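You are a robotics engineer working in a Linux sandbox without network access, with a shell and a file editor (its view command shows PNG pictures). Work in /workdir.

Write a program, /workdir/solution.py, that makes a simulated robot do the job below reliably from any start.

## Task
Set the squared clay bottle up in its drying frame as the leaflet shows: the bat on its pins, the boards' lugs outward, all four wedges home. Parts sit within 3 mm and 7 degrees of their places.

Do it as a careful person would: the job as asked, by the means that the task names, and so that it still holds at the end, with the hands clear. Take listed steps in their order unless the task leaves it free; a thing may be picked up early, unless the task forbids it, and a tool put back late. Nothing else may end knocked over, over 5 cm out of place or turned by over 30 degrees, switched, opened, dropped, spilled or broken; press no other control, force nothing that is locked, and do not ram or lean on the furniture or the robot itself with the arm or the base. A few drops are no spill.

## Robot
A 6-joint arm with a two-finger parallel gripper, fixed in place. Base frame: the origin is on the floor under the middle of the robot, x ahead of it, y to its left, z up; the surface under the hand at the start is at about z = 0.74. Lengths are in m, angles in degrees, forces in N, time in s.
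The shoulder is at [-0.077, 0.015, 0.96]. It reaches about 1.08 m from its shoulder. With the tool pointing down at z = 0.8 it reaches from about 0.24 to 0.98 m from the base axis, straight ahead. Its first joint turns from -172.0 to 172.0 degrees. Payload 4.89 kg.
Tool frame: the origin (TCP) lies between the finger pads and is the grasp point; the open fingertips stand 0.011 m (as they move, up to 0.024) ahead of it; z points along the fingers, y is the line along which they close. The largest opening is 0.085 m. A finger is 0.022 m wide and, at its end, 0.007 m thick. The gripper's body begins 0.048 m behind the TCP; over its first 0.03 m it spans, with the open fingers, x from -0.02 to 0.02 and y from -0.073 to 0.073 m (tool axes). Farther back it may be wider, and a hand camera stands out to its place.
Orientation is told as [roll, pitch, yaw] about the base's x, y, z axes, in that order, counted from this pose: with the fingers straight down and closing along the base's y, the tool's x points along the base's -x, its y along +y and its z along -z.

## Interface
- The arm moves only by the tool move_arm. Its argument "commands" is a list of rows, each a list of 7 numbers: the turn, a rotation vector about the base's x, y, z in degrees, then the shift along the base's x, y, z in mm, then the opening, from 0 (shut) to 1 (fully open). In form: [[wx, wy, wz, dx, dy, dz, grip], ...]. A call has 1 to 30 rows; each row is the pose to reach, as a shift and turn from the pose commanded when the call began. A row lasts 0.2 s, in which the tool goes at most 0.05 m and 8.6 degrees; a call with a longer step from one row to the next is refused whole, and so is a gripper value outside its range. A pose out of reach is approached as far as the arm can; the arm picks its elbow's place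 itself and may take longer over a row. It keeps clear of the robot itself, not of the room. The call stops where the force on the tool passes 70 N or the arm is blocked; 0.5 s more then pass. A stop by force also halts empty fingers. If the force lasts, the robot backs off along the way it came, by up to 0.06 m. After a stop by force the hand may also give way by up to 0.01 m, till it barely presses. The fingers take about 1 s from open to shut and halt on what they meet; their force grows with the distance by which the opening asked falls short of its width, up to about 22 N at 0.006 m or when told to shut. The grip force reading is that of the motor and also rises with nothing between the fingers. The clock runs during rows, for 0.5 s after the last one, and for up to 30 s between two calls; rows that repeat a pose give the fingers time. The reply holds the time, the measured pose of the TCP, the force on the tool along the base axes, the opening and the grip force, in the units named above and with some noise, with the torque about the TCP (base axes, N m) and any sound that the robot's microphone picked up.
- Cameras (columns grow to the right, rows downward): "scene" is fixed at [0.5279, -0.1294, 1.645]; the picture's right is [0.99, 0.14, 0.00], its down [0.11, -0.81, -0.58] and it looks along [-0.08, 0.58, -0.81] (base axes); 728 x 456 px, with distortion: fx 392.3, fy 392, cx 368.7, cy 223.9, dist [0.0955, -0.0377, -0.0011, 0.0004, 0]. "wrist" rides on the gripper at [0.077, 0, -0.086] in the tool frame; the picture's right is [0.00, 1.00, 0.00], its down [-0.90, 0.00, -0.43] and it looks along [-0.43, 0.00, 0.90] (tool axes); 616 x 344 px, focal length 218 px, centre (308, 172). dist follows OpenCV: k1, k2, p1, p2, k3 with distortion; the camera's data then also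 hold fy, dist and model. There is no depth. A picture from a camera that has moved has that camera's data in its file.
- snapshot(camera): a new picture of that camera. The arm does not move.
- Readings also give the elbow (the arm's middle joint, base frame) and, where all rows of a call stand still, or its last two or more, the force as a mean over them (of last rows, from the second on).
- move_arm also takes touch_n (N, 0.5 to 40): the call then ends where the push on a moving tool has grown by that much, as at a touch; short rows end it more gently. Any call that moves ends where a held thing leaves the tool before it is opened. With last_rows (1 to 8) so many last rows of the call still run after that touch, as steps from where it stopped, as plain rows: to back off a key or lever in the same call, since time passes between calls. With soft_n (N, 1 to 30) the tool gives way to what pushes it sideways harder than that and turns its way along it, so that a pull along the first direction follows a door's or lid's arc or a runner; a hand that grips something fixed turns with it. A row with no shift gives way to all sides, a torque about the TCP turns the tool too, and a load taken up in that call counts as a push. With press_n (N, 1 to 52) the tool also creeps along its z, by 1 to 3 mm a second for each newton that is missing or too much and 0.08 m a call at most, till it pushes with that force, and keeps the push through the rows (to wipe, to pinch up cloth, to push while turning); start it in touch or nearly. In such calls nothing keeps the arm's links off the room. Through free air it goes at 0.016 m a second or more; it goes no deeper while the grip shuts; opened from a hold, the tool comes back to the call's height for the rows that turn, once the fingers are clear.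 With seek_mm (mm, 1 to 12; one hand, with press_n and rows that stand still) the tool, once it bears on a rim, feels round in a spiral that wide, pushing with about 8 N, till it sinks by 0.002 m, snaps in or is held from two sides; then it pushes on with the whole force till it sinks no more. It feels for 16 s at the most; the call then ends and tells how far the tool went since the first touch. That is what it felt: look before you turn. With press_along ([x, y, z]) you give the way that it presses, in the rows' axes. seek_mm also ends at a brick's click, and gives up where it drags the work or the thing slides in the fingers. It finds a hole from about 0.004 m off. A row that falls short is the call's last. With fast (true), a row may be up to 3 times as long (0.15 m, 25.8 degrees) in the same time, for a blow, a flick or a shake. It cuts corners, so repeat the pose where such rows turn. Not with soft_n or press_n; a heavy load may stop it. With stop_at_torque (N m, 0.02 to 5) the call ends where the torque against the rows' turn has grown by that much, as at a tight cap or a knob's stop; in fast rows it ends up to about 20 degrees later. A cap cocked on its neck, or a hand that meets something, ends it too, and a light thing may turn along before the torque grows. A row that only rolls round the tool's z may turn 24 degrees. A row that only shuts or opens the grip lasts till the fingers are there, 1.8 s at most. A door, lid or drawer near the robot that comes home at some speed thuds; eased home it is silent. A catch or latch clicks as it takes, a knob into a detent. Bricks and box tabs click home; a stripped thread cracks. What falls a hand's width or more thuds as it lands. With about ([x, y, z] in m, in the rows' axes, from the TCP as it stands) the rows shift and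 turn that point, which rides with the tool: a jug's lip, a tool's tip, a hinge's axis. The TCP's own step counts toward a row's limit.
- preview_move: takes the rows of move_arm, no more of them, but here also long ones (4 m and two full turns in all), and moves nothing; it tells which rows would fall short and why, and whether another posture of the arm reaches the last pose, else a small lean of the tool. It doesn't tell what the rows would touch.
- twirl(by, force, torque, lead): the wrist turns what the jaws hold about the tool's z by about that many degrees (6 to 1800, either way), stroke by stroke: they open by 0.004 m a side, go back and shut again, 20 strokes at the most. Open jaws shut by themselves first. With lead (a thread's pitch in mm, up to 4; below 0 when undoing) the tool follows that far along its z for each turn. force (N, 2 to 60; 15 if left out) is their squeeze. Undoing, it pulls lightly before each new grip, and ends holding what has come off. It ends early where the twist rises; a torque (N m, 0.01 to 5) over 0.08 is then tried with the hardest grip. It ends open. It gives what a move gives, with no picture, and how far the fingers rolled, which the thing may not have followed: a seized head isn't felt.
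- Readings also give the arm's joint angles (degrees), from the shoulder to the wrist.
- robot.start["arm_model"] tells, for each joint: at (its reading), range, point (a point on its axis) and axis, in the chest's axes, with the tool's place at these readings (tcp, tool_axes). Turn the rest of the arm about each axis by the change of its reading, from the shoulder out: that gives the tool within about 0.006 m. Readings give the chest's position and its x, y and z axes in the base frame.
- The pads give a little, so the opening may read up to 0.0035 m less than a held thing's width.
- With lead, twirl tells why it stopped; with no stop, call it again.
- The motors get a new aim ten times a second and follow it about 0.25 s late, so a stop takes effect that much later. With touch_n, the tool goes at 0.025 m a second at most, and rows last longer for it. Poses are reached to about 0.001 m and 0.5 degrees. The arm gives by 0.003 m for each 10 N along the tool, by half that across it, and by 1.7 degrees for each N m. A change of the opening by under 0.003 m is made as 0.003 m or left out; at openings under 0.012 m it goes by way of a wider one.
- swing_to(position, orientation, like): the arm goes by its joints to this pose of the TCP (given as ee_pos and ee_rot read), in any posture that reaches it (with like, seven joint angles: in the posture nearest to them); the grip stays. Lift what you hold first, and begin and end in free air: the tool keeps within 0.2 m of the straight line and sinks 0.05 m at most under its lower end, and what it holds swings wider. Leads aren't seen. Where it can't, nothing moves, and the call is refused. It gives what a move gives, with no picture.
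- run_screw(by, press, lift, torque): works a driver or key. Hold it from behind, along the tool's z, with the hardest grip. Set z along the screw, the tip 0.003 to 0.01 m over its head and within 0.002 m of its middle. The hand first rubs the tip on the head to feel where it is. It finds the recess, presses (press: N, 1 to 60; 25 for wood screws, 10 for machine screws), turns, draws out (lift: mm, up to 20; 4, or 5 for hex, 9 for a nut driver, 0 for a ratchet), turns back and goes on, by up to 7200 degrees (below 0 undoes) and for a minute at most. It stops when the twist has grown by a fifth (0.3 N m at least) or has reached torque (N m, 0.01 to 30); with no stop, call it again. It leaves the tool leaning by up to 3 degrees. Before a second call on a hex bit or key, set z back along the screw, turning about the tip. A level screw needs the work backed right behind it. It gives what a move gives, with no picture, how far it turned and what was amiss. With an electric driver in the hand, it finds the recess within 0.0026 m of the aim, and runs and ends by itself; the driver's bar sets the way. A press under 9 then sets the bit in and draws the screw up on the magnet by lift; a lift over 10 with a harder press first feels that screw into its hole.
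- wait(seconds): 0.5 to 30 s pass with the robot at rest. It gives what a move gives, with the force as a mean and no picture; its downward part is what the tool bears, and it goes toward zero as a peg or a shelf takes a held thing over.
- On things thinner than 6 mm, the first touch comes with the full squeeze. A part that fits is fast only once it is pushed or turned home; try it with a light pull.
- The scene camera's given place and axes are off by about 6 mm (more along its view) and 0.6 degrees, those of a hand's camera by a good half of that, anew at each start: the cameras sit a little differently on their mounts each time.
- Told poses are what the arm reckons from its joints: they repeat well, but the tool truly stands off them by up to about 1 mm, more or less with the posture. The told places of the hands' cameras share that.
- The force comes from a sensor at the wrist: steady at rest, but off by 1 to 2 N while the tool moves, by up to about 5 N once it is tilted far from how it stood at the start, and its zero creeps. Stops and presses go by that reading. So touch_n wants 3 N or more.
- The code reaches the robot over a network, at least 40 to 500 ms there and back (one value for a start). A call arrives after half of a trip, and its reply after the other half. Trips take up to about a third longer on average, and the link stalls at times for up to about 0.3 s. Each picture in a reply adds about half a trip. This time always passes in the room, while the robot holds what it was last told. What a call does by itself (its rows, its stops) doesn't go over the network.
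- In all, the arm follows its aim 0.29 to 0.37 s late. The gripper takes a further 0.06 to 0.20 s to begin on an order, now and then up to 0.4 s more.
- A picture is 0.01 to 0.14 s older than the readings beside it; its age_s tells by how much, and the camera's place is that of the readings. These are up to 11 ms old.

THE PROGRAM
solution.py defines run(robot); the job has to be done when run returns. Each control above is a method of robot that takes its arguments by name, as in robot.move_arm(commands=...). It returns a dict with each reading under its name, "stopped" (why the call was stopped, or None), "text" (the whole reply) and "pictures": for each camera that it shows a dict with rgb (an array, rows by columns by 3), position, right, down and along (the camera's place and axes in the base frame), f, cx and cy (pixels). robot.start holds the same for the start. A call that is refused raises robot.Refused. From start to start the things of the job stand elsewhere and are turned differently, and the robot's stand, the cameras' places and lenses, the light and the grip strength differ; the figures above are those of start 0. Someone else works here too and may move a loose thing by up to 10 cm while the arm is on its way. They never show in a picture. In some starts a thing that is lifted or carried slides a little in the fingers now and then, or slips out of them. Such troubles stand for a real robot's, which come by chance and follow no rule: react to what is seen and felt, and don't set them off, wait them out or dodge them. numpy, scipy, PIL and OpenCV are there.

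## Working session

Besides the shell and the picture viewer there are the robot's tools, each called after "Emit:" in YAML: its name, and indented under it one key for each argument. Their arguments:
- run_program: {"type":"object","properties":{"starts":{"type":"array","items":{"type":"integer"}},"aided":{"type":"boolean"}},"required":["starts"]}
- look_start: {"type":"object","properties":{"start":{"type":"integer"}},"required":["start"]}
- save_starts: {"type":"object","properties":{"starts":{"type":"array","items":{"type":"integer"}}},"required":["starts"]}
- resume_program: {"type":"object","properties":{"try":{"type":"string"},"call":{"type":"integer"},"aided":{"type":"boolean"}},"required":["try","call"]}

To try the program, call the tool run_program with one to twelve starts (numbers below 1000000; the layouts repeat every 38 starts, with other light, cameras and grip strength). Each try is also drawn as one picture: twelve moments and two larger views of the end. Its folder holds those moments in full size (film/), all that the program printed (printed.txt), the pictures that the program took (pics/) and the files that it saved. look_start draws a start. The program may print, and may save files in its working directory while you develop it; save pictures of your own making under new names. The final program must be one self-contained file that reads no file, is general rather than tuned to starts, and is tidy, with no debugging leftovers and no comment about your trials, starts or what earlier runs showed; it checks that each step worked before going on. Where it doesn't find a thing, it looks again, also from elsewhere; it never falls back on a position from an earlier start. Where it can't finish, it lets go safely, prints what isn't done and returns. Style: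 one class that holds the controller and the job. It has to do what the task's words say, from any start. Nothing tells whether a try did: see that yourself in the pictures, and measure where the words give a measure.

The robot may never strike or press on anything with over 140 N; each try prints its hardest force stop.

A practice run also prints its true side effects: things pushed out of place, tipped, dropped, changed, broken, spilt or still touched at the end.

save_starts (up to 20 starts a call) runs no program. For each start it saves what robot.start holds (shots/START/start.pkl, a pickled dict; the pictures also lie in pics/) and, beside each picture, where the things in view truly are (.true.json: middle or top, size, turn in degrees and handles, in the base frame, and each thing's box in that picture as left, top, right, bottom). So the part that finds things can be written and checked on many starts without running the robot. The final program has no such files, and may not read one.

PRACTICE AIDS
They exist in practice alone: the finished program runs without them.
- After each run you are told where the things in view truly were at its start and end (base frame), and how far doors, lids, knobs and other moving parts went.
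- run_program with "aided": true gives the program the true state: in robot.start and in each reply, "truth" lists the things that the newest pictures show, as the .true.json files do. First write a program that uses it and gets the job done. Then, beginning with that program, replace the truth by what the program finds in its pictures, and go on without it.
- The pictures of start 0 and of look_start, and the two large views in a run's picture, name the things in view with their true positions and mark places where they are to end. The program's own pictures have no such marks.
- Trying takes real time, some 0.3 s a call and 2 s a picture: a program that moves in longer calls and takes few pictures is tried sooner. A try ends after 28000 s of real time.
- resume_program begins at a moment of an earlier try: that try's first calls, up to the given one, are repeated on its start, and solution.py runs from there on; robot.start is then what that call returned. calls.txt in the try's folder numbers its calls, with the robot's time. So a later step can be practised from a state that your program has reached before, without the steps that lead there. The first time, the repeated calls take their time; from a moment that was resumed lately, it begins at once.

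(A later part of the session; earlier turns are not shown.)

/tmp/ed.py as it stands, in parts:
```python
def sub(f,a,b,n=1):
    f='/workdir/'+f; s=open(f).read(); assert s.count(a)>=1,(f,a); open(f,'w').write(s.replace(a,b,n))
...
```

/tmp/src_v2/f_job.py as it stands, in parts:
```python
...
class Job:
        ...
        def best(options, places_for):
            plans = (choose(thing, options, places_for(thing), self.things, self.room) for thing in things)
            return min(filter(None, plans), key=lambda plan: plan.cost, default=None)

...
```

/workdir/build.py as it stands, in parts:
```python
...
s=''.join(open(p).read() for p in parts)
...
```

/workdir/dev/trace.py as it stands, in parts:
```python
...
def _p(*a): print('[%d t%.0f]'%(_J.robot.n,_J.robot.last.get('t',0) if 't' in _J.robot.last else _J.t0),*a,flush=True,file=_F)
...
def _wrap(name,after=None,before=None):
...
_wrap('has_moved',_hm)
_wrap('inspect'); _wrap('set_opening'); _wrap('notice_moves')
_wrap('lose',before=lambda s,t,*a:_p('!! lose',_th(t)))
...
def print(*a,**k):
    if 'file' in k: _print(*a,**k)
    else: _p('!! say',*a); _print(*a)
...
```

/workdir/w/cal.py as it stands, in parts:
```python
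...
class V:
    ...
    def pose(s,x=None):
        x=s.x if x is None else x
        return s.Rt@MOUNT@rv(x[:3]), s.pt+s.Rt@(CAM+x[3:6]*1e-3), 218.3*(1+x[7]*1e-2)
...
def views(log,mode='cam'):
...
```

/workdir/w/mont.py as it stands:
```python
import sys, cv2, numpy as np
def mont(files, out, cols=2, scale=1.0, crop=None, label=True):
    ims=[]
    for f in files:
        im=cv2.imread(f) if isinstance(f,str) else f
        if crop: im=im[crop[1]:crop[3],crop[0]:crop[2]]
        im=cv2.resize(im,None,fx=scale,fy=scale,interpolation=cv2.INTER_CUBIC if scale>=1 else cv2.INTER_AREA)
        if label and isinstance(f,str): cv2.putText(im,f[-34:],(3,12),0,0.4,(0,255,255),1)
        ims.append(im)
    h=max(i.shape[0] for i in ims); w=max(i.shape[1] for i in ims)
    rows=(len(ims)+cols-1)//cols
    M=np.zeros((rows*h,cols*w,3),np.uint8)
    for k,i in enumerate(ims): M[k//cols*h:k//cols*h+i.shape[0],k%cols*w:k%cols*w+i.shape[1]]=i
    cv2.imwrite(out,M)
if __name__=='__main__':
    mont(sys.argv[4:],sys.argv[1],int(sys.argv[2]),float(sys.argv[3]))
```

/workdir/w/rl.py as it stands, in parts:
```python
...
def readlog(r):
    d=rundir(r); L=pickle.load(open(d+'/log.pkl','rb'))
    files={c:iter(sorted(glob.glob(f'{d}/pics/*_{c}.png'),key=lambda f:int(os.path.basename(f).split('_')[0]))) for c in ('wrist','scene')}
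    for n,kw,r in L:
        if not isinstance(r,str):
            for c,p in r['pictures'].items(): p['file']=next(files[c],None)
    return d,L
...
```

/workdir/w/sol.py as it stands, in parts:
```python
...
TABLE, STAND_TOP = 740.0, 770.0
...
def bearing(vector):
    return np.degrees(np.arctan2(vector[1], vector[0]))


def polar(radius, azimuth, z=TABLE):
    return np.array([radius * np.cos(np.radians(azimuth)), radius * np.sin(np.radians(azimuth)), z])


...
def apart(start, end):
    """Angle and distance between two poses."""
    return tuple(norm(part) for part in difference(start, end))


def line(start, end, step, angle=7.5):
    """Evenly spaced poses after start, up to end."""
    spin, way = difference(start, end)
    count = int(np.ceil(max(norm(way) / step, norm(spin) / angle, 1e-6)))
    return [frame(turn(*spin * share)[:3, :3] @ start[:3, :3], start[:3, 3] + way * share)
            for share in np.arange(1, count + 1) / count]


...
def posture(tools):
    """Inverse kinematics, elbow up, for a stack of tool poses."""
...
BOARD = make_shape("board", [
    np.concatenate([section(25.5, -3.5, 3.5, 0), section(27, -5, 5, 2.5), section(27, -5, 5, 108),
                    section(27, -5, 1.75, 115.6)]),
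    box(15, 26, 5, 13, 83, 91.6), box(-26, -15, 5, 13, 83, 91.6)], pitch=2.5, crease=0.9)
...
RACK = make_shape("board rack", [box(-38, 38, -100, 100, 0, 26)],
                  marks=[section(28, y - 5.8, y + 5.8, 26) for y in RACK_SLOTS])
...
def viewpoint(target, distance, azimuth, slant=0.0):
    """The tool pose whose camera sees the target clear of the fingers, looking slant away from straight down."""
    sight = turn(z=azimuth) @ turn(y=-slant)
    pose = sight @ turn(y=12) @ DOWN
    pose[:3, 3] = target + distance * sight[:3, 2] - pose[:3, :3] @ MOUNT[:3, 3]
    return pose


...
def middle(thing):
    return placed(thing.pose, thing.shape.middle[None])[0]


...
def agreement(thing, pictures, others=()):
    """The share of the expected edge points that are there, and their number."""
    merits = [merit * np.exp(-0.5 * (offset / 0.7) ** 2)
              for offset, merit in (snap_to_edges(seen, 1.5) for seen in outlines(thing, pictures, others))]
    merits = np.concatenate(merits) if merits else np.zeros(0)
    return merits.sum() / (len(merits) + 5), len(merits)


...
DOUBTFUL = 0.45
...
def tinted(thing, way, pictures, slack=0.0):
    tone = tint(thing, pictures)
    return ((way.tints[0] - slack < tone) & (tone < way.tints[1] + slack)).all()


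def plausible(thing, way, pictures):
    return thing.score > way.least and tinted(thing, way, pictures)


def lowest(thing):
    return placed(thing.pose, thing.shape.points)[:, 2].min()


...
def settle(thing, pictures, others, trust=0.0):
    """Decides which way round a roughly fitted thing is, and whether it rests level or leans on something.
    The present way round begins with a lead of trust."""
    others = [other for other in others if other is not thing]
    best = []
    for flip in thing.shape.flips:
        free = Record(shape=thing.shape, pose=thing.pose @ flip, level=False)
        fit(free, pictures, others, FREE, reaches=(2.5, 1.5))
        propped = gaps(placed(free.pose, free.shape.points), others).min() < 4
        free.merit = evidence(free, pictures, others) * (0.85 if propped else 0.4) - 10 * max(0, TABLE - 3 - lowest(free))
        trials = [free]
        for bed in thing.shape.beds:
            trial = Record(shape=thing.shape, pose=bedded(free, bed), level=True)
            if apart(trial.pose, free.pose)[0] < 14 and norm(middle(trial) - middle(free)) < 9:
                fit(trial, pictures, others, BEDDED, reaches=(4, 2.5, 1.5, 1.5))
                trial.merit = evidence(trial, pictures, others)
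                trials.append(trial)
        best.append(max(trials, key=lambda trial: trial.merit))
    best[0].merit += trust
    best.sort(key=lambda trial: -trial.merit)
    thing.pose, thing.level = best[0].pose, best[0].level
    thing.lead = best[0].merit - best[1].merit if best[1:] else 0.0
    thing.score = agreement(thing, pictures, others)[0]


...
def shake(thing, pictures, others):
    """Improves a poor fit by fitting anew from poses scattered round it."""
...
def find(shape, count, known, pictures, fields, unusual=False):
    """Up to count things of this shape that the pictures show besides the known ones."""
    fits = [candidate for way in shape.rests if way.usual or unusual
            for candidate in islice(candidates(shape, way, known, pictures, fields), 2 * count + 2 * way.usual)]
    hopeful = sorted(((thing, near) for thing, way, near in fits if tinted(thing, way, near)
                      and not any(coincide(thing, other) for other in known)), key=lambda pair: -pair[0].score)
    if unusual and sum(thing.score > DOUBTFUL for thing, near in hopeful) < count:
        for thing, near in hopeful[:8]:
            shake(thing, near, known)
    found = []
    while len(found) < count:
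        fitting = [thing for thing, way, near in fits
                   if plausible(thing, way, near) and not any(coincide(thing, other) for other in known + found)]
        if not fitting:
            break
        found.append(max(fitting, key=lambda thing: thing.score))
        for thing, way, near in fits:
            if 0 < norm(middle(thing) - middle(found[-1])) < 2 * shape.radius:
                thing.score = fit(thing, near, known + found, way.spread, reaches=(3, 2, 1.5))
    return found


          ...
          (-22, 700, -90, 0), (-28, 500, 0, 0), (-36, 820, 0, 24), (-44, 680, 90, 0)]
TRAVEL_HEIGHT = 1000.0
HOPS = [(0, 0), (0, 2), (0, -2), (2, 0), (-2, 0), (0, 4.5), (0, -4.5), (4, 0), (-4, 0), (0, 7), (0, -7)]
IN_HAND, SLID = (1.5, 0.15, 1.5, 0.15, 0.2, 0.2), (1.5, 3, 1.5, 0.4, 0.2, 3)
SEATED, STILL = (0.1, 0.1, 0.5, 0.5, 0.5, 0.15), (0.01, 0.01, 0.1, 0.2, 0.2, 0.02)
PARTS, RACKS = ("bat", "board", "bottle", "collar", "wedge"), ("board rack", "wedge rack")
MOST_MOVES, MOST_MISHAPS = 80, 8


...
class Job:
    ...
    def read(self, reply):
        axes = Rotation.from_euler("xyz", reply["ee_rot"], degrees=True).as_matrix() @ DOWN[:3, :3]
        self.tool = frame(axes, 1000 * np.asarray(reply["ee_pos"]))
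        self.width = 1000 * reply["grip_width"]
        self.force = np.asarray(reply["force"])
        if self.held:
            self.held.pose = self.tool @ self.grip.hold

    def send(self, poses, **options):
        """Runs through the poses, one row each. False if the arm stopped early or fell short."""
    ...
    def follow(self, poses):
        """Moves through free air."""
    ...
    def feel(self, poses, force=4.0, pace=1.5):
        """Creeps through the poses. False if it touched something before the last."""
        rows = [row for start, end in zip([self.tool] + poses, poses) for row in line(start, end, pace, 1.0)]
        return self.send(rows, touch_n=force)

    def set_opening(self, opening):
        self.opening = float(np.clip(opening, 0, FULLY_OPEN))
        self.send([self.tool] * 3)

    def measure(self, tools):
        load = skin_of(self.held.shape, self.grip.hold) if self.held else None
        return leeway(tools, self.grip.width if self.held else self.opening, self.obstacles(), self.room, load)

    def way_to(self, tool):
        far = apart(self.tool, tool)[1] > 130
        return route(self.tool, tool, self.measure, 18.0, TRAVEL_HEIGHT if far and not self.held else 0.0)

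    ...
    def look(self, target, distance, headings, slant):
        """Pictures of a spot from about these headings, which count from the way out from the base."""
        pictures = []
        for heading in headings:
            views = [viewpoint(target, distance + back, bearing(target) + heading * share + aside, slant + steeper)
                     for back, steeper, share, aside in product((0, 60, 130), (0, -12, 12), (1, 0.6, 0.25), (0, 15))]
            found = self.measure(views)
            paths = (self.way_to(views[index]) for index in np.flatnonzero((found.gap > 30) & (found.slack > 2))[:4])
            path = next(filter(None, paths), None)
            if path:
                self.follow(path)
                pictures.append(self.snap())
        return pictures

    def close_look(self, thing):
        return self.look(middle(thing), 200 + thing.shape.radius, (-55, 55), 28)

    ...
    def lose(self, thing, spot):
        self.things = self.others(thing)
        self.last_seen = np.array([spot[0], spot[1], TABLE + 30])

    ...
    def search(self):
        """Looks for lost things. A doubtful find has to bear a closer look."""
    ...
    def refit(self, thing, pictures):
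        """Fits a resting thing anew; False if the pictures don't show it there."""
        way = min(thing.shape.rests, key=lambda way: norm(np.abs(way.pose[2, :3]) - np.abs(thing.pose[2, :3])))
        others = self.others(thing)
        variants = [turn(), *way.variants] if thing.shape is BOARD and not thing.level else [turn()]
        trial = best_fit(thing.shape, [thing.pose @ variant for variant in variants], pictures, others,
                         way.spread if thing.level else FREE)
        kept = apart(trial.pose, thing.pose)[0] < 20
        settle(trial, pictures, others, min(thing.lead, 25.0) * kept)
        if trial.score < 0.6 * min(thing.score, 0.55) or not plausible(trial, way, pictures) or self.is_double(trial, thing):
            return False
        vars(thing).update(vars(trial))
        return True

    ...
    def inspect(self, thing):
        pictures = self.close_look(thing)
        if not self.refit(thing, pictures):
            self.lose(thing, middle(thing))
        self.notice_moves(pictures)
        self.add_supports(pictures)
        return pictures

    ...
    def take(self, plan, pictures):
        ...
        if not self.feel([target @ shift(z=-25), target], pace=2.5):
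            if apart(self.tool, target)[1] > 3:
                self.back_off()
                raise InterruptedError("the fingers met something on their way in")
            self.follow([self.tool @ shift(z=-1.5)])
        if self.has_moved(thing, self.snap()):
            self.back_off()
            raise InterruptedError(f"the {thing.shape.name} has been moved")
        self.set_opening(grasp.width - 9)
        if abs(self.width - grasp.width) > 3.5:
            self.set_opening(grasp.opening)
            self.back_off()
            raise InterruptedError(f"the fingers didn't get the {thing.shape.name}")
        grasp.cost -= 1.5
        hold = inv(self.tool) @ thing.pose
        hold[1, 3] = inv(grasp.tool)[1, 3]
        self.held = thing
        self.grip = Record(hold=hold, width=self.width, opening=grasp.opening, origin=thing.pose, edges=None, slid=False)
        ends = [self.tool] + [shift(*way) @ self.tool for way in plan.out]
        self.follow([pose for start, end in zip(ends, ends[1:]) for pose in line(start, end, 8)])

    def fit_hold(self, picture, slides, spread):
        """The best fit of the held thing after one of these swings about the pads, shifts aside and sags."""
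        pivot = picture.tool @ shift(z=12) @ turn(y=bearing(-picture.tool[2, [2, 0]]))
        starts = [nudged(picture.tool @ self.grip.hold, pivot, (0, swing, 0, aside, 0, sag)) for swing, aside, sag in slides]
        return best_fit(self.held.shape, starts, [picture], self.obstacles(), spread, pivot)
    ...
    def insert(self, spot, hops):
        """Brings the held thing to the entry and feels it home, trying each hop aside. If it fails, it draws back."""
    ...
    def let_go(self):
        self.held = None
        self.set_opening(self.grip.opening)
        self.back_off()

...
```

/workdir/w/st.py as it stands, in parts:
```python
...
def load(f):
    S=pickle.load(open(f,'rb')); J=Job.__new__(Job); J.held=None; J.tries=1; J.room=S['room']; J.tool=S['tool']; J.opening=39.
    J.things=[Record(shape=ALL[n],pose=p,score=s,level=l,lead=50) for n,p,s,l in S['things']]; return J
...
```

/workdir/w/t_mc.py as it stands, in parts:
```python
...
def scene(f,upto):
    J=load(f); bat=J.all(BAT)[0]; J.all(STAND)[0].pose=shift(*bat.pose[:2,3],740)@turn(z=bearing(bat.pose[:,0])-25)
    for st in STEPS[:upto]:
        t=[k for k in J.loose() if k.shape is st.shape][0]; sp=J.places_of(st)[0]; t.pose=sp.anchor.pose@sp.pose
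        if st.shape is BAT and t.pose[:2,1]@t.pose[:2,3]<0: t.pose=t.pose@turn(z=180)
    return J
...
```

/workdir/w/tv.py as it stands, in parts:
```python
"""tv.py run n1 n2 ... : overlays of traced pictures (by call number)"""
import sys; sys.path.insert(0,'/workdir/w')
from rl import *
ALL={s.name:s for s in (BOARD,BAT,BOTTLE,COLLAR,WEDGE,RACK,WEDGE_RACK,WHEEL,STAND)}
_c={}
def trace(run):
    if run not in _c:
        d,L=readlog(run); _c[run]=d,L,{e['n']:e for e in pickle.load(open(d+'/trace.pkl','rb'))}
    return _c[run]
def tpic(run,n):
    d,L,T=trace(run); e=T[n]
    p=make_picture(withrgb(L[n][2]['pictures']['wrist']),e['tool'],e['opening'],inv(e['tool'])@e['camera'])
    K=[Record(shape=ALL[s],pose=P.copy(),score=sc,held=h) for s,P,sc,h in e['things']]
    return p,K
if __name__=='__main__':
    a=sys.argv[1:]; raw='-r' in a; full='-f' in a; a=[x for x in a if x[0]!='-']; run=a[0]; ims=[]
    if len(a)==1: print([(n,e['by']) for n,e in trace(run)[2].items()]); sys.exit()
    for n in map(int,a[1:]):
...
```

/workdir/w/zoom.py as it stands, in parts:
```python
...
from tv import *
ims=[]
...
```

View /workdir/w/m1.png

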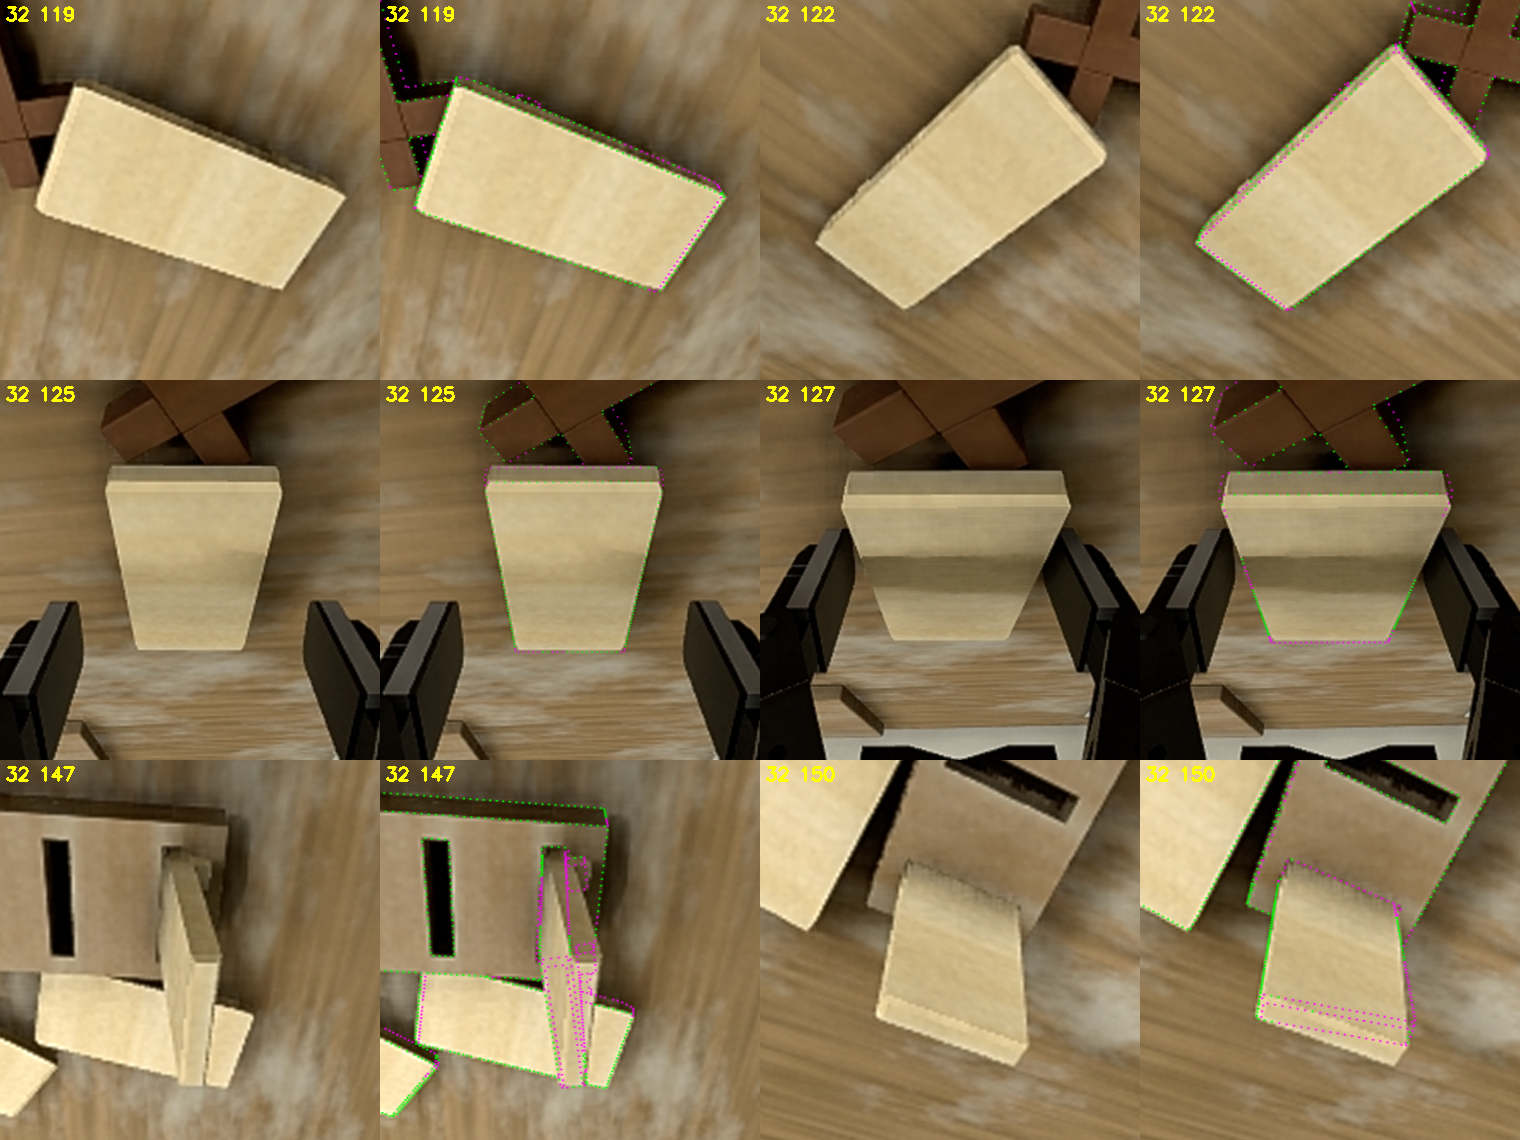

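```bash
cd /workdir; grep -n -B16 "t180" runs/020_start3/trace.txt | cut -c1-150 | head -24; grep -m1 found runs/020_start3/trace.txt | tr ',' ' ' | grep -o "board\[[^~]*t[0-9]*~*" | head -1 | cut -c1-250;  for r in 024_start28 025_start32; do grep -m1 found runs/$r/trace.txt | grep -o "board\[[0-9, -]*\] [0-9.]* L[0-9]* t[0-9]*~*" | tr '\n' ';'; echo; done; python - <<'E'
import sys; sys.path.insert(0,'w')
from rl import *
d,L=readlog('025_start32'); print(L[156][2]['text'][:400]); print(L[156][2]['mean force'])
E
```

```text
1-[28 t55] found wheel[445, 446, 769] 0.53 L0 t0, bat[319, 637, 783] 0.69 L0 t0, bottle[573, 289, 815] 0.59 L0 t0, collar[736, 514, 748] 0.61 L0 t0, b
2-[28 t55] ===== bat
3-[33 t95] refit True bat[319, 637, 783] 0.67 L0 t0 moved (-0.0 -0.0 0.2 | -0.0 -0.0 0.1)
4-[33 t95] take bat cost 1.2 to wheel grasp (0.0 0.0 13.4 | 127.3 127.3 0.0) out 1
5-[36 t102]   there 0.68 n527 of 0.67 
6-[38 t107]   there 0.76 n445 of 0.67 
7-[47 t119]   hold same 0.76 slid 0.77 (0.0 0.0 -0.1 | -0.1 0.0 -0.0) chg (0.2 0.1 -0.5 | -0.1 0.0 -0.0) w56.8 
8-[49 t122]   kept 0.92 of 423 
9-[51 t128]   insert wheel 1 True short -0.0 
10-[57 t139] confirm bat 0.1d/0.4 s0.68  
11-[57 t139] ===== board 1
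12-[63 t152] refit True board[673, 386, 798] 0.59 L67 t0 moved (-0.2 -0.0 0.0 | 0.0 0.0 0.0)
13-[63 t152] take board cost 1.7 to bat grasp (0.0 4.0 113.9 | 127.3 127.3 0.0) out 1
14-[66 t156]   there 0.59 n207 of 0.59 
15-[68 t161]   there 0.68 n201 of 0.59 
16-[78 t177]   hold same 0.53 slid 0.57 (-0.0 1.5 -0.8 | 1.1 0.1 -0.2) chg (0.6 0.3 -0.3 | 0.0 -0.3 0.3) w53.9 
17:[80 t180]   kept 0.76 of 147 
--
42-[156 t338]   there 0.45 n207 of 0.51 
43-[158 t343]   there 0.47 n245 of 0.51 
44-[168 t360]   hold same 0.54 slid 0.56 (-0.1 0.3 -0.0 | 0.0 0.1 -0.3) chg (1.1 0.9 -0.1 | 0.3 -0.4 -0.9) w31.6 
45-[170 t364]   kept 0.72 of 153 
46-[172 t367]   insert bat 1 True short 1.4 
47-[178 t379] confirm bat 0.1d/0.3 s0.62  
board[487  119  746] 0.75 L68 t84  board[397  112  746] 0.69 L68 t84  board[373  306  746] 0.68 L236 t84  board[673  386  798] 0.57 L104 t0  wedge[91  742  776] 0.48 L3 t0  wedge[134  763  776] 0.43 L9 t0  wedge[220  805  776] 0.41 L7 t0  wedge[177  
board[504, 216, 749] 0.62 L47 t90;board[588, 95, 761] 0.72 L4 t91~;board[316, 447, 747] 0.66 L177 t84;board[600, 129, 746] 0.66 L23 t84;
board[766, 12, 746] 0.75 L125 t84;board[832, 106, 747] 0.71 L72 t84;board[755, 410, 753] 0.67 L16 t86~;board[902, 289, 746] 0.64 L132 t84;
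t: 363.3
ee_pos: [0.7848, 0.1627, 0.821]
ee_rot: [0.3, -50.0, 55.0]
force: [-1.5, -1.4, 0.2]
mean force: [-1.11, -1.03, -0.19]
torque: [0.05, -0.16, 0.0]
grip_width: 0.0547
grip_force: 35.8
joint angles: [-11.6, 44.8, 0.0, 101.9, 171.6, 45.1, -56.3]
elbow: [0.355, -0.0531, 1.2619]
joints allow a turn about the tool's z of: [230.0, -120.0]
chest position: [-0.0001, 0.0, 0.9599]
chest axes: [[1.0, 0
[-1.11, -1.03, -0.19]
```

```bash
cd /workdir; sed -n 48,72p runs/020_start3/trace.txt | cut -c1-150; R=020_start3; python - <<'E'
import pickle
P=pickle.load(open('runs/020_start3/trace.pkl','rb'))
print([(p['n'],p['by']) for p in P if 178<p['n']<215])
E
```

```text
[178 t379] confirm bottle 0.1d/0.5 s0.49  
[178 t379] ===== board 3
[183 t394] refit True board[397, 112, 746] 0.61 L104 t84 moved (-0.5 -0.1 -0.1 | 0.0 0.2 -0.0)
[183 t394] take board cost 0.9 to board rack grasp (0.0 -11.8 100.1 | -100.8 100.8 41.8) out 1
[187 t402]   there 0.76 n178 of 0.61 
[189 t407]   there 0.80 n155 of 0.61 
[198 t421]   hold same 0.28 slid 0.69 (-1.0 5.9 0.1 | 3.8 0.6 -0.4) chg (-0.2 6.0 -0.3 | 3.8 0.1 -0.2) w53.9 !! SLID
[200 t425]   kept 0.87 of 115 
[202 t431]   insert board rack 1 True short 0.1 
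[204 t434] ===== board 3
[209 t445] refit True board[786, 286, 806] 0.36 L4 t180 moved (-0.8 6.4 116.5 | 1.2 -180.0 -0.0)
[209 t445] take board cost 4.7 to !! table grasp (0.0 -12.3 43.2 | -39.0 -39.0 -83.7) out 1
[212 t452]   there 0.34 n120 of 0.36 
[214 t458]   there 0.37 n75 of 0.36 
[223 t471]   hold same 0.23 slid 0.69 (1.5 -0.1 0.3 | 3.1 -1.6 -0.5) chg (-0.3 -0.1 0.3 | 3.1 0.5 -0.8) w53.9 !! SLID
[225 t475]   kept 0.97 of 60 
[227 t477]   feel () left 11.7 !!
[227 t477]   insert floor 1 True short 7.8 
[229 t480] ===== board 3
[234 t495] refit True board[491, 218, 746] 0.68 L112 t84 moved (-0.4 11.7 118.0 | 0.0 178.7 -17.5)
[234 t495] take board cost 0.9 to board rack grasp (0.0 -12.6 97.4 | -94.2 94.2 49.0) out 1
[238 t503]   there 0.80 n156 of 0.68 
[240 t508]   there 0.78 n154 of 0.68 
[249 t521]   hold same 0.65 slid 0.66 (-0.0 0.6 -0.1 | 0.3 0.0 0.6) chg (0.3 0.2 -0.2 | 0.0 -0.2 -0.2) w53.9 
[251 t524]   kept 0.86 of 108 
[(181, 'refit'), (183, 'refit'), (187, 'has_moved'), (189, 'has_moved'), (194, 'check_anchor'), (196, 'check_anchor'), (198, 'check_anchor'), (200, 'edges_kept'), (206, 'refit'), (209, 'refit'), (212, 'has_moved'), (214, 'has_moved')]
```

```bash
cd /workdir; R=020_start3; python w/zoom.py $R:206:786,286,806 $R:209:786,286,806 024_start26:432:856,213,806 024_start26:435:856,213,806 024_start28:144:710,351,806 024_start28:147:710,351,806 2>&1 | tail -2
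```

```text
(no output)
```

View /workdir/w/m1.png

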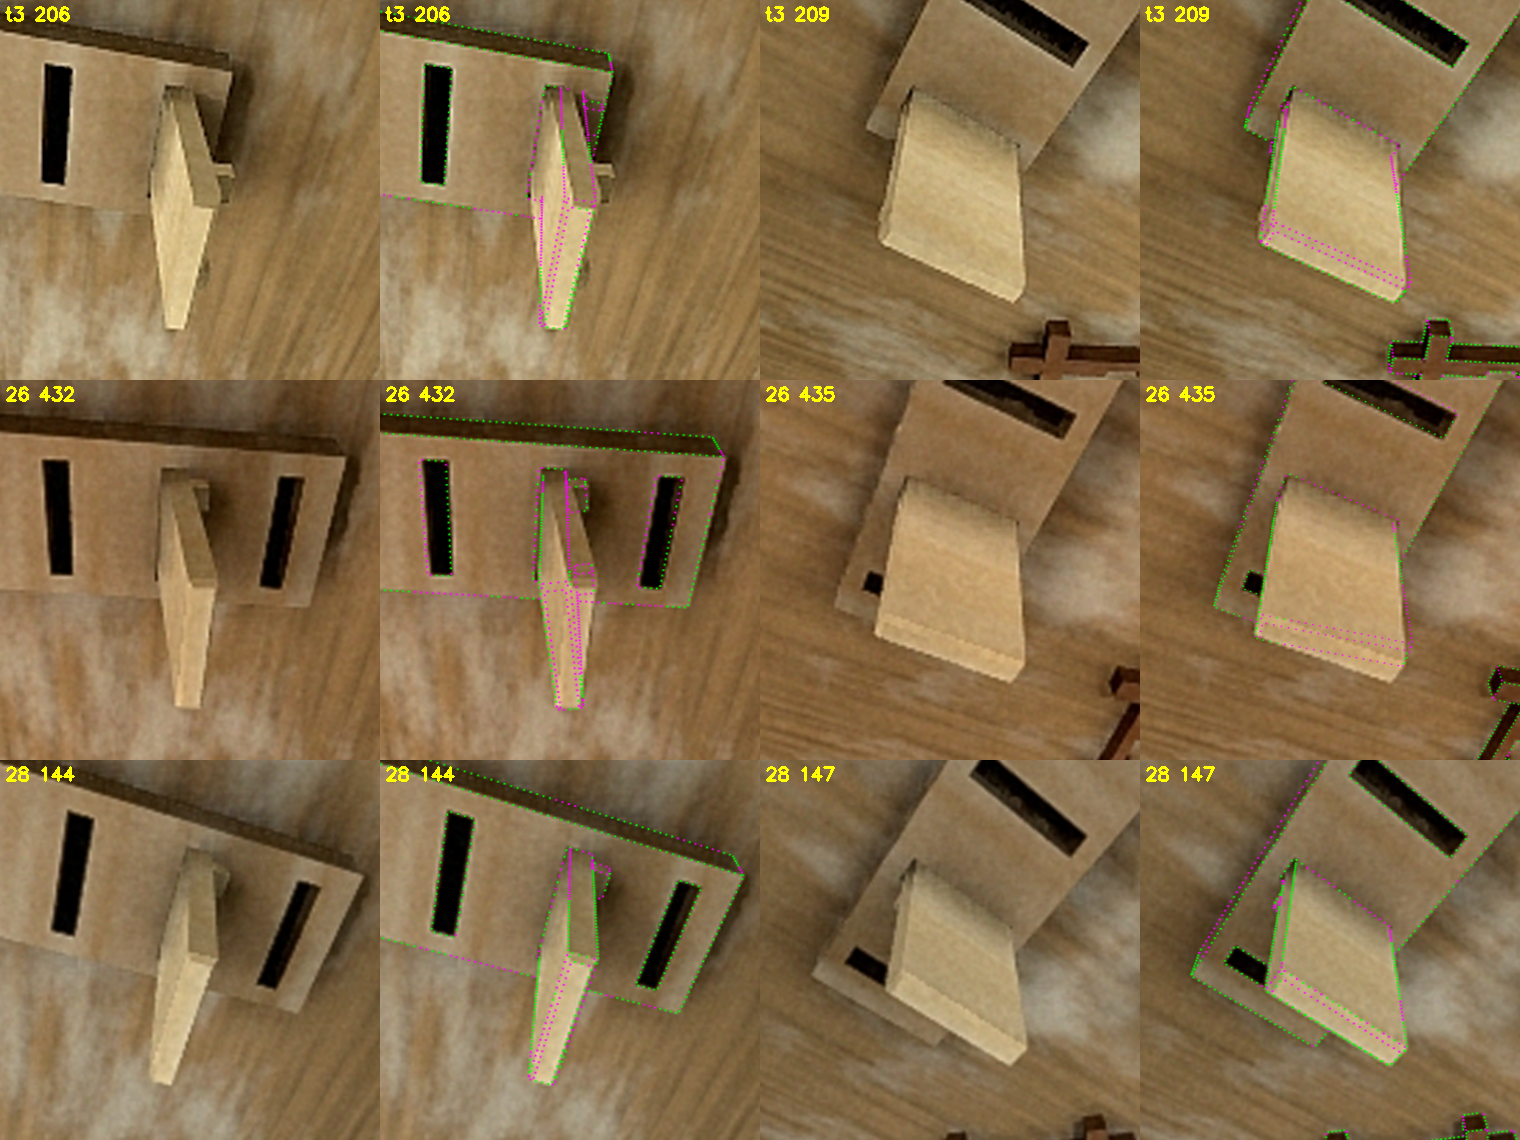

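```bash
cd /workdir; cat > w/t_refit.py <<'E'
"""re-run refit variants on logged board inspections"""
import sys,re; sys.path.insert(0,'/workdir/w')
from tv import *
def go(run,n,line):
    d,L,T=trace(run); ns=[k for k in T if T[k]['by']=='refit' and n-4<=k<=n]
    if not ns: return
    before=max(k for k in T if k<ns[0])
    pics=[tpic(run,k)[0] for k in ns]; K=tpic(run,n)[1]
    at=np.array(eval(re.search(r'board(\[.*?\])',line).group(1)),float)
    b=min((t for t in K if t.shape is BOARD),key=lambda t:norm(middle(t)-at)); O=[t for t in K if t is not b]
    out=[]
    for mode in ('plain','shake'):
        t=Record(shape=BOARD,pose=b.pose.copy()); t.score=agreement(t,pics,O)[0]
        if mode=='shake': shake(t,pics,O)
        settle(t,pics,O,0.0)
        out.append('%s %.2f L%3.0f t%3.0f%s d%3.0f'%(mode,t.score,t.lead,np.degrees(np.arccos(t.pose[2,2])),' ' if t.level else '~',apart(t.pose,b.pose)[0]))
    print(run,n,line.split(']')[2][:20],'|',' | '.join(out),flush=True)
for f in sorted(glob.glob('/workdir/runs/0[12]*/trace.txt')):
    run=f.split('/')[-2]
    if run<'019': continue
    for l in open(f):
        m=re.match(r'\[(\d+) .*refit True board\[.*?\] ([\d.]+) L(\d+) t(\d+)(~?)',l)
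        if m and (float(m[2])<0.52 or m[5] or int(m[3])<30): go(run,int(m[1]),l)
E
timeout 550 python w/t_refit.py
```

```text
019_start11 262  0.36 L28 t2~ moved  | plain 0.35 L  0 t  2~ d  1 | shake 0.59 L 26 t  6~ d  5
019_start11 356  0.48 L50 t0 moved ( | plain 0.48 L 25 t  0  d  0 | shake 0.48 L 25 t  0  d  0
019_start2 270  0.76 L49 t78~ moved | plain 0.76 L 25 t 78~ d  0 | shake 0.76 L 25 t 78~ d  0
019_start4 341  0.49 L64 t0 moved ( | plain 0.49 L 39 t  0  d  0 | shake 0.49 L 39 t  0  d  0
019_start4 417  0.49 L60 t0 moved ( | plain 0.49 L 35 t  0  d  0 | shake 0.49 L 35 t  0  d  0
020_start10 61  0.51 L39 t0 moved ( | plain 0.51 L 28 t  0  d  0 | shake 0.51 L 29 t  0  d  0
020_start10 91  0.54 L17 t84~ moved | plain 0.54 L 18 t 84~ d  0 | shake 0.54 L 18 t 84~ d  0
020_start10 117  0.49 L39 t0 moved ( | plain 0.49 L 24 t  0  d  0 | shake 0.49 L 24 t  0  d  0
020_start10 205  0.50 L68 t0 moved ( | plain 0.51 L 45 t  0  d  0 | shake 0.51 L 45 t  0  d  0
020_start10 290  0.45 L43 t0 moved ( | plain 0.45 L 18 t  0  d  0 | shake 0.45 L 18 t  0  d  0
020_start12 84  0.70 L59 t75~ moved | plain 0.69 L 33 t 75~ d  0 | shake 0.69 L 34 t 75~ d  0
020_start3 209  0.36 L4 t180 moved  | plain 0.65 L 24 t  5~ d180 | shake 0.65 L 25 t  5~ d180
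020_start5 175  0.47 L61 t0 moved ( | plain 0.47 L 37 t  0  d  0 | shake 0.47 L 37 t  0  d  0
020_start5 261  0.41 L64 t0 moved ( | plain 0.41 L 39 t  0  d  0 | shake 0.41 L 39 t  0  d  0
020_start5 342  0.49 L62 t0 moved ( | plain 0.49 L 38 t  0  d  0 | shake 0.49 L 38 t  0  d  0
021_start17 144  0.48 L46 t0 moved ( | plain 0.49 L 21 t  0  d  0 | shake 0.49 L 21 t  0  d  0
021_start19 241  0.65 L49 t92~ moved | plain 0.65 L 24 t 92~ d  0 | shake 0.65 L 24 t 92~ d  0
021_start20 143  0.48 L64 t0 moved ( | plain 0.48 L 38 t  0  d  0 | shake 0.48 L 38 t  0  d  0
021_start20 231  0.49 L65 t0 moved ( | plain 0.49 L 40 t  0  d  0 | shake 0.49 L 39 t  0  d  0
023_start13 248  0.50 L68 t0 moved ( | plain 0.50 L 44 t  0  d  0 | shake 0.50 L 44 t  0  d  0
023_start15 140  0.43 L59 t0 moved ( | plain 0.43 L 34 t  0  d  0 | shake 0.43 L 34 t  0  d  0
023_start15 196  0.54 L51 t4~ moved  | plain 0.54 L 26 t  4~ d  0 | shake 0.54 L 26 t  4~ d  0
023_start15 239  0.71 L59 t84~ moved | plain 0.71 L 34 t 84~ d  0 | shake 0.71 L 34 t 84~ d  0
023_start15 376  0.54 L42 t79~ moved | plain 0.54 L 30 t 79~ d  0 | shake 0.54 L 30 t 79~ d  0
023_start15 388  0.53 L57 t78~ moved | plain 0.53 L 32 t 79~ d  0 | shake 0.53 L 32 t 78~ d  0
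023_start15 401  0.53 L58 t79~ moved | plain 0.53 L 33 t 79~ d  0 | shake 0.49 L 19 t 78~ d  8
023_start15 431  0.60 L53 t97~ moved | plain 0.60 L 28 t 97~ d  0 | shake 0.60 L 27 t 97~ d  0
023_start15 458  0.44 L59 t0 moved ( | plain 0.44 L 34 t  0  d  0 | shake 0.44 L 34 t  0  d  0
023_start15 515  0.48 L62 t0 moved ( | plain 0.48 L 37 t  0  d  0 | shake 0.48 L 37 t  0  d  0
023_start18 63  0.49 L67 t0 moved ( | plain 0.49 L 42 t  0  d  0 | shake 0.49 L 42 t  0  d  0
023_start18 96  0.48 L105 t84 moved | plain 0.48 L 80 t 84  d  0 | shake 0.48 L 72 t 84  d  0
023_start18 123  0.47 L51 t0 moved ( | plain 0.47 L 26 t  0  d  0 | shake 0.47 L 26 t  0  d  0
023_start18 214  0.50 L43 t0 moved ( | plain 0.50 L 18 t  0  d  0 | shake 0.50 L 18 t  0  d  0
023_start18 271  0.49 L49 t0 moved ( | plain 0.49 L 24 t  0  d  0 | shake 0.49 L 24 t  0  d  0
023_start7 236  0.51 L55 t0 moved ( | plain 0.51 L 29 t  0  d  0 | shake 0.51 L 30 t  0  d  0
024_start23 64  0.69 L38 t68~ moved | plain 0.69 L 38 t 68~ d  0 | shake 0.69 L 38 t 68~ d  0
024_start25 123  0.63 L50 t85~ moved | plain 0.63 L 25 t 85~ d  0 | shake 0.63 L 25 t 85~ d  0
024_start26 337  0.71 L12 t97~ moved | plain 0.70 L  1 t 83~ d180 | shake 0.71 L  1 t 83~ d180
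024_start26 343  0.70 L10 t97~ moved | plain 0.70 L  2 t 84~ d180 | shake 0.70 L  2 t 84~ d180
024_start26 435  0.36 L0 t180 moved  | plain 0.34 L  1 t180  d180 | shake 0.56 L 15 t175~ d 12
024_start27 64  0.51 L68 t0 moved ( | plain 0.51 L 43 t  0  d  0 | shake 0.51 L 43 t  0  d  0
024_start27 241  0.51 L64 t0 moved ( | plain 0.51 L 39 t  0  d  0 | shake 0.51 L 39 t  0  d  0
024_start27 298  0.50 L69 t0 moved ( | plain 0.50 L 44 t  0  d  0 | shake 0.50 L 44 t  0  d  0
024_start28 88  0.51 L72 t0 moved ( | plain 0.51 L 47 t  0  d  0 | shake 0.51 L 47 t  0  d  0
024_start28 120  0.68 L0 t91~ moved  | plain 0.70 L  4 t 90~ d180 | shake 0.70 L  3 t 90~ d180
024_start28 147  0.56 L17 t180 moved | plain 0.56 L 17 t180  d  0 | shake 0.56 L 17 t180  d  0
024_start7 248  0.49 L67 t0 moved ( | plain 0.49 L 42 t  0  d  0 | shake 0.49 L 43 t  0  d  0
025_start29 191  0.48 L63 t0 moved ( | plain 0.48 L 38 t  0  d  0 | shake 0.48 L 38 t  0  d  0
025_start32 122  0.64 L0 t86~ moved  | plain 0.69 L 16 t 95~ d180 | shake 0.69 L 16 t 95~ d180
025_start32 150  0.34 L15 t180 moved | plain 0.34 L  3 t178~ d  2 | shake 0.57 L 18 t175~ d 12
025_start32 243  0.73 L68 t96~ moved | plain 0.73 L 43 t 96~ d  0 | shake 0.73 L 43 t 96~ d  0
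025_start33 171  0.45 L70 t0 moved ( | plain 0.45 L 45 t  0  d  0 | shake 0.45 L 45 t  0  d  0
025_start35 148  0.47 L57 t0 moved ( | plain 0.47 L 31 t  0  d  0 | shake 0.47 L 32 t  0  d  0
```

```bash
cd /workdir; python - <<'E'
import sys; sys.path.insert(0,'w')
from ed import *
f='src/f_job.py'
sub(f,'''            views = [viewpoint(target, distance + back, bearing(target) + heading * share + aside, slant + steeper)
                     for back, steeper, share, aside in product((0, 60, 130), (0, -12, 12), (1, 0.6, 0.25), (0, 15))]
            found = self.measure(views)
            paths = (self.way_to(views[index]) for index in np.flatnonzero((found.gap > 30) & (found.slack > 2))[:4])
''','''            views = [viewpoint(target, distance + back, bearing(target) + heading + aside, slant + flatter)
                     for back, flatter, aside in STAND_INS]
            found = self.measure(views)
            paths = (self.way_to(views[index]) for index in np.flatnonzero((found.gap > 30) & (found.slack > 2))[:8])
''')
sub(f,'''TRAVEL_HEIGHT = 1000.0
''','''# Changes to a view that the arm can't take, the least first: of distance, slant and heading.
STAND_INS = sorted(product((0, 60, 130, -40), (0, -12, 12, -22), (0, 18, -18, 38, -38, 65, -65)),
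                   key=lambda change: norm(np.divide(change, (40, 10, 25))))
TRAVEL_HEIGHT = 1000.0
''')
sub(f,'''        kept = apart(trial.pose, thing.pose)[0] < 20
''','''        if thing.shape is BOARD and trial.score < DOUBTFUL:
            shake(trial, pictures, others)
        kept = thing.level and apart(trial.pose, thing.pose)[0] < 20
''')
sub(f,'''        pictures = self.close_look(thing)
        if not self.refit(thing, pictures):
            self.lose(thing, middle(thing))
''','''        """Looks at a thing from near by, and from all round if it is not clear which way round it lies."""
        pictures = self.close_look(thing)
        there = self.refit(thing, pictures)
        if there and thing.lead < 18 and (thing.shape is BOARD or thing.pose[2, 2] < 0.9):
            pictures += self.look(middle(thing), 110 + thing.shape.radius, (120, 0, -120), 32)
            there = self.refit(thing, pictures)
        if not there:
            self.lose(thing, middle(thing))
''')
sub(f,'''        self.force = np.asarray(reply["force"])
''','''        self.force = np.asarray(reply.get("mean force", reply["force"]))
''')
sub(f,'''    def measure(self, tools):
''','''    def weigh(self):
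        self.send([self.tool] * 3)
        return -self.force[2]

    def measure(self, tools):
''')
sub(f,'''        self.set_opening(grasp.width - 9)
''','''        empty = self.weigh()
        self.set_opening(grasp.width - 9)
''')
sub(f,'''        self.follow([pose for start, end in zip(ends, ends[1:]) for pose in line(start, end, 8)])
''','''        self.follow([pose for start, end in zip(ends, ends[1:]) for pose in line(start, end, 8)])
        if thing.shape.name in LIGHT and self.weigh() > empty + 1.8:
            self.feel(ends[-2::-1], 6.0)
            self.let_go()
            raise InterruptedError(f"something hangs on the {thing.shape.name}")
''')
sub(f,'''PARTS, RACKS = ("bat", "board", "bottle", "collar", "wedge"), ("board rack", "wedge rack")
''','''PARTS, RACKS = ("bat", "board", "bottle", "collar", "wedge"), ("board rack", "wedge rack")
LIGHT = ("board", "wedge")
''')
f='src/d_find.py'
sub(f,'''best[1].merit if best[1:] else 0.0''','''best[1].merit if best[1:] else np.inf''')
sub(f,'''    return thing.score > way.least and tinted(thing, way, pictures)
''','''    return thing.score > way.least and lowest(thing) > TABLE - 9 and tinted(thing, way, pictures)
''')
sub(f,'''    if unusual and sum(''','''    if unusual and shape is not RACK and sum(''')
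f='dev/trace.py'
sub(f,"_wrap('inspect');","_wrap('weigh',lambda s,r,c:(_p('  weight %.2f'%(r-_J.w),'!!' if r-_J.w>1.2 else '') if s.held else setattr(_J,'w',r)))\n_wrap('look',lambda s,r,c,t,d,h,sl:_p('  !! views',len(r),'of',len(h)) if len(r)<len(h) else None)\n_wrap('inspect');")
E
python build.py log trace; cat > /tmp/v35.py <<'E'
import sys; sys.path.insert(0,'/workdir/w')
from sol import *
import pickle
for r in (330,370,415,460,520,600,700,800,900,960,1020):
    target=polar(r,30,746); o=[]
    for d,hs,sl in ((264,(-55,55),28),(174,(120,0,-120),32),(370,(-75,0,75),22),(520,(-110,-35,35,110),22)):
        for h in hs:
            V=[viewpoint(target,d+b,30+h+a,sl+fl) for b,fl,a in STAND_INS]; ok=np.flatnonzero(posture(V).slack>2)
            o.append('%d,%d,%d'%STAND_INS[ok[0]] if len(ok) else 'NONE')
        o.append('|')
    print(r,' '.join(x if x!='0,0,0' else '.' for x in o))
E
python /tmp/v35.py; python - <<'E'
import re,glob
# closest / farthest starting spots of things
R=[]
import json
for f in glob.glob('/workdir/shots/*/pics/*scene.true.json')+glob.glob('/workdir/shots/*/*scene.true.json'):
    for t in json.load(open(f)) if isinstance(json.load(open(f)),list) else json.load(open(f)).get('things',[]):
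        m=t.get('middle') or t.get('top')
        if m: R.append((round(1000*(m[0]**2+m[1]**2)**.5),t.get('name')))
R.sort(); print(len(R),R[:5],[r for r in R if 'leaf' not in r[1]][-5:])
E
```

```text
1924 lines
330 0,12,-38 -40,-22,-18 | . 0,-22,0 . | 0,12,-38 NONE 0,12,65 | 0,12,0 0,12,-65 60,12,65 0,12,0 |
370 -40,12,-18 0,12,38 | . 0,-12,0 . | 0,12,-38 0,-22,0 0,12,38 | 0,0,-18 0,-22,18 0,-22,-18 0,12,0 |
415 0,0,-18 -40,0,18 | . . . | 0,12,-18 0,-22,0 0,12,18 | . 0,-22,0 0,-22,0 . |
460 . . | . . . | 0,0,-18 0,-12,0 0,0,18 | . 0,12,-38 0,-22,0 . |
520 . . | . . . | . -40,0,0 . | . 0,-12,0 0,-12,0 . |
600 . . | . . . | . . . | . . . . |
700 . . | . . . | . . . | . . . . |
800 . . | . . . | . . . | 0,0,18 . . 0,0,-18 |
900 . . | . . . | . . . | 0,12,38 . . -40,0,-38 |
960 . . | 0,-12,-18 . 0,-12,18 | 0,0,18 . 0,0,-18 | -40,-22,-38 . . -40,0,-65 |
1020 0,0,18 0,0,-18 | -40,-22,38 . -40,-22,-38 | 0,12,38 0,12,0 0,12,-18 | 0,12,65 0,12,0 0,12,0 0,12,-65 |
0 [] []
```

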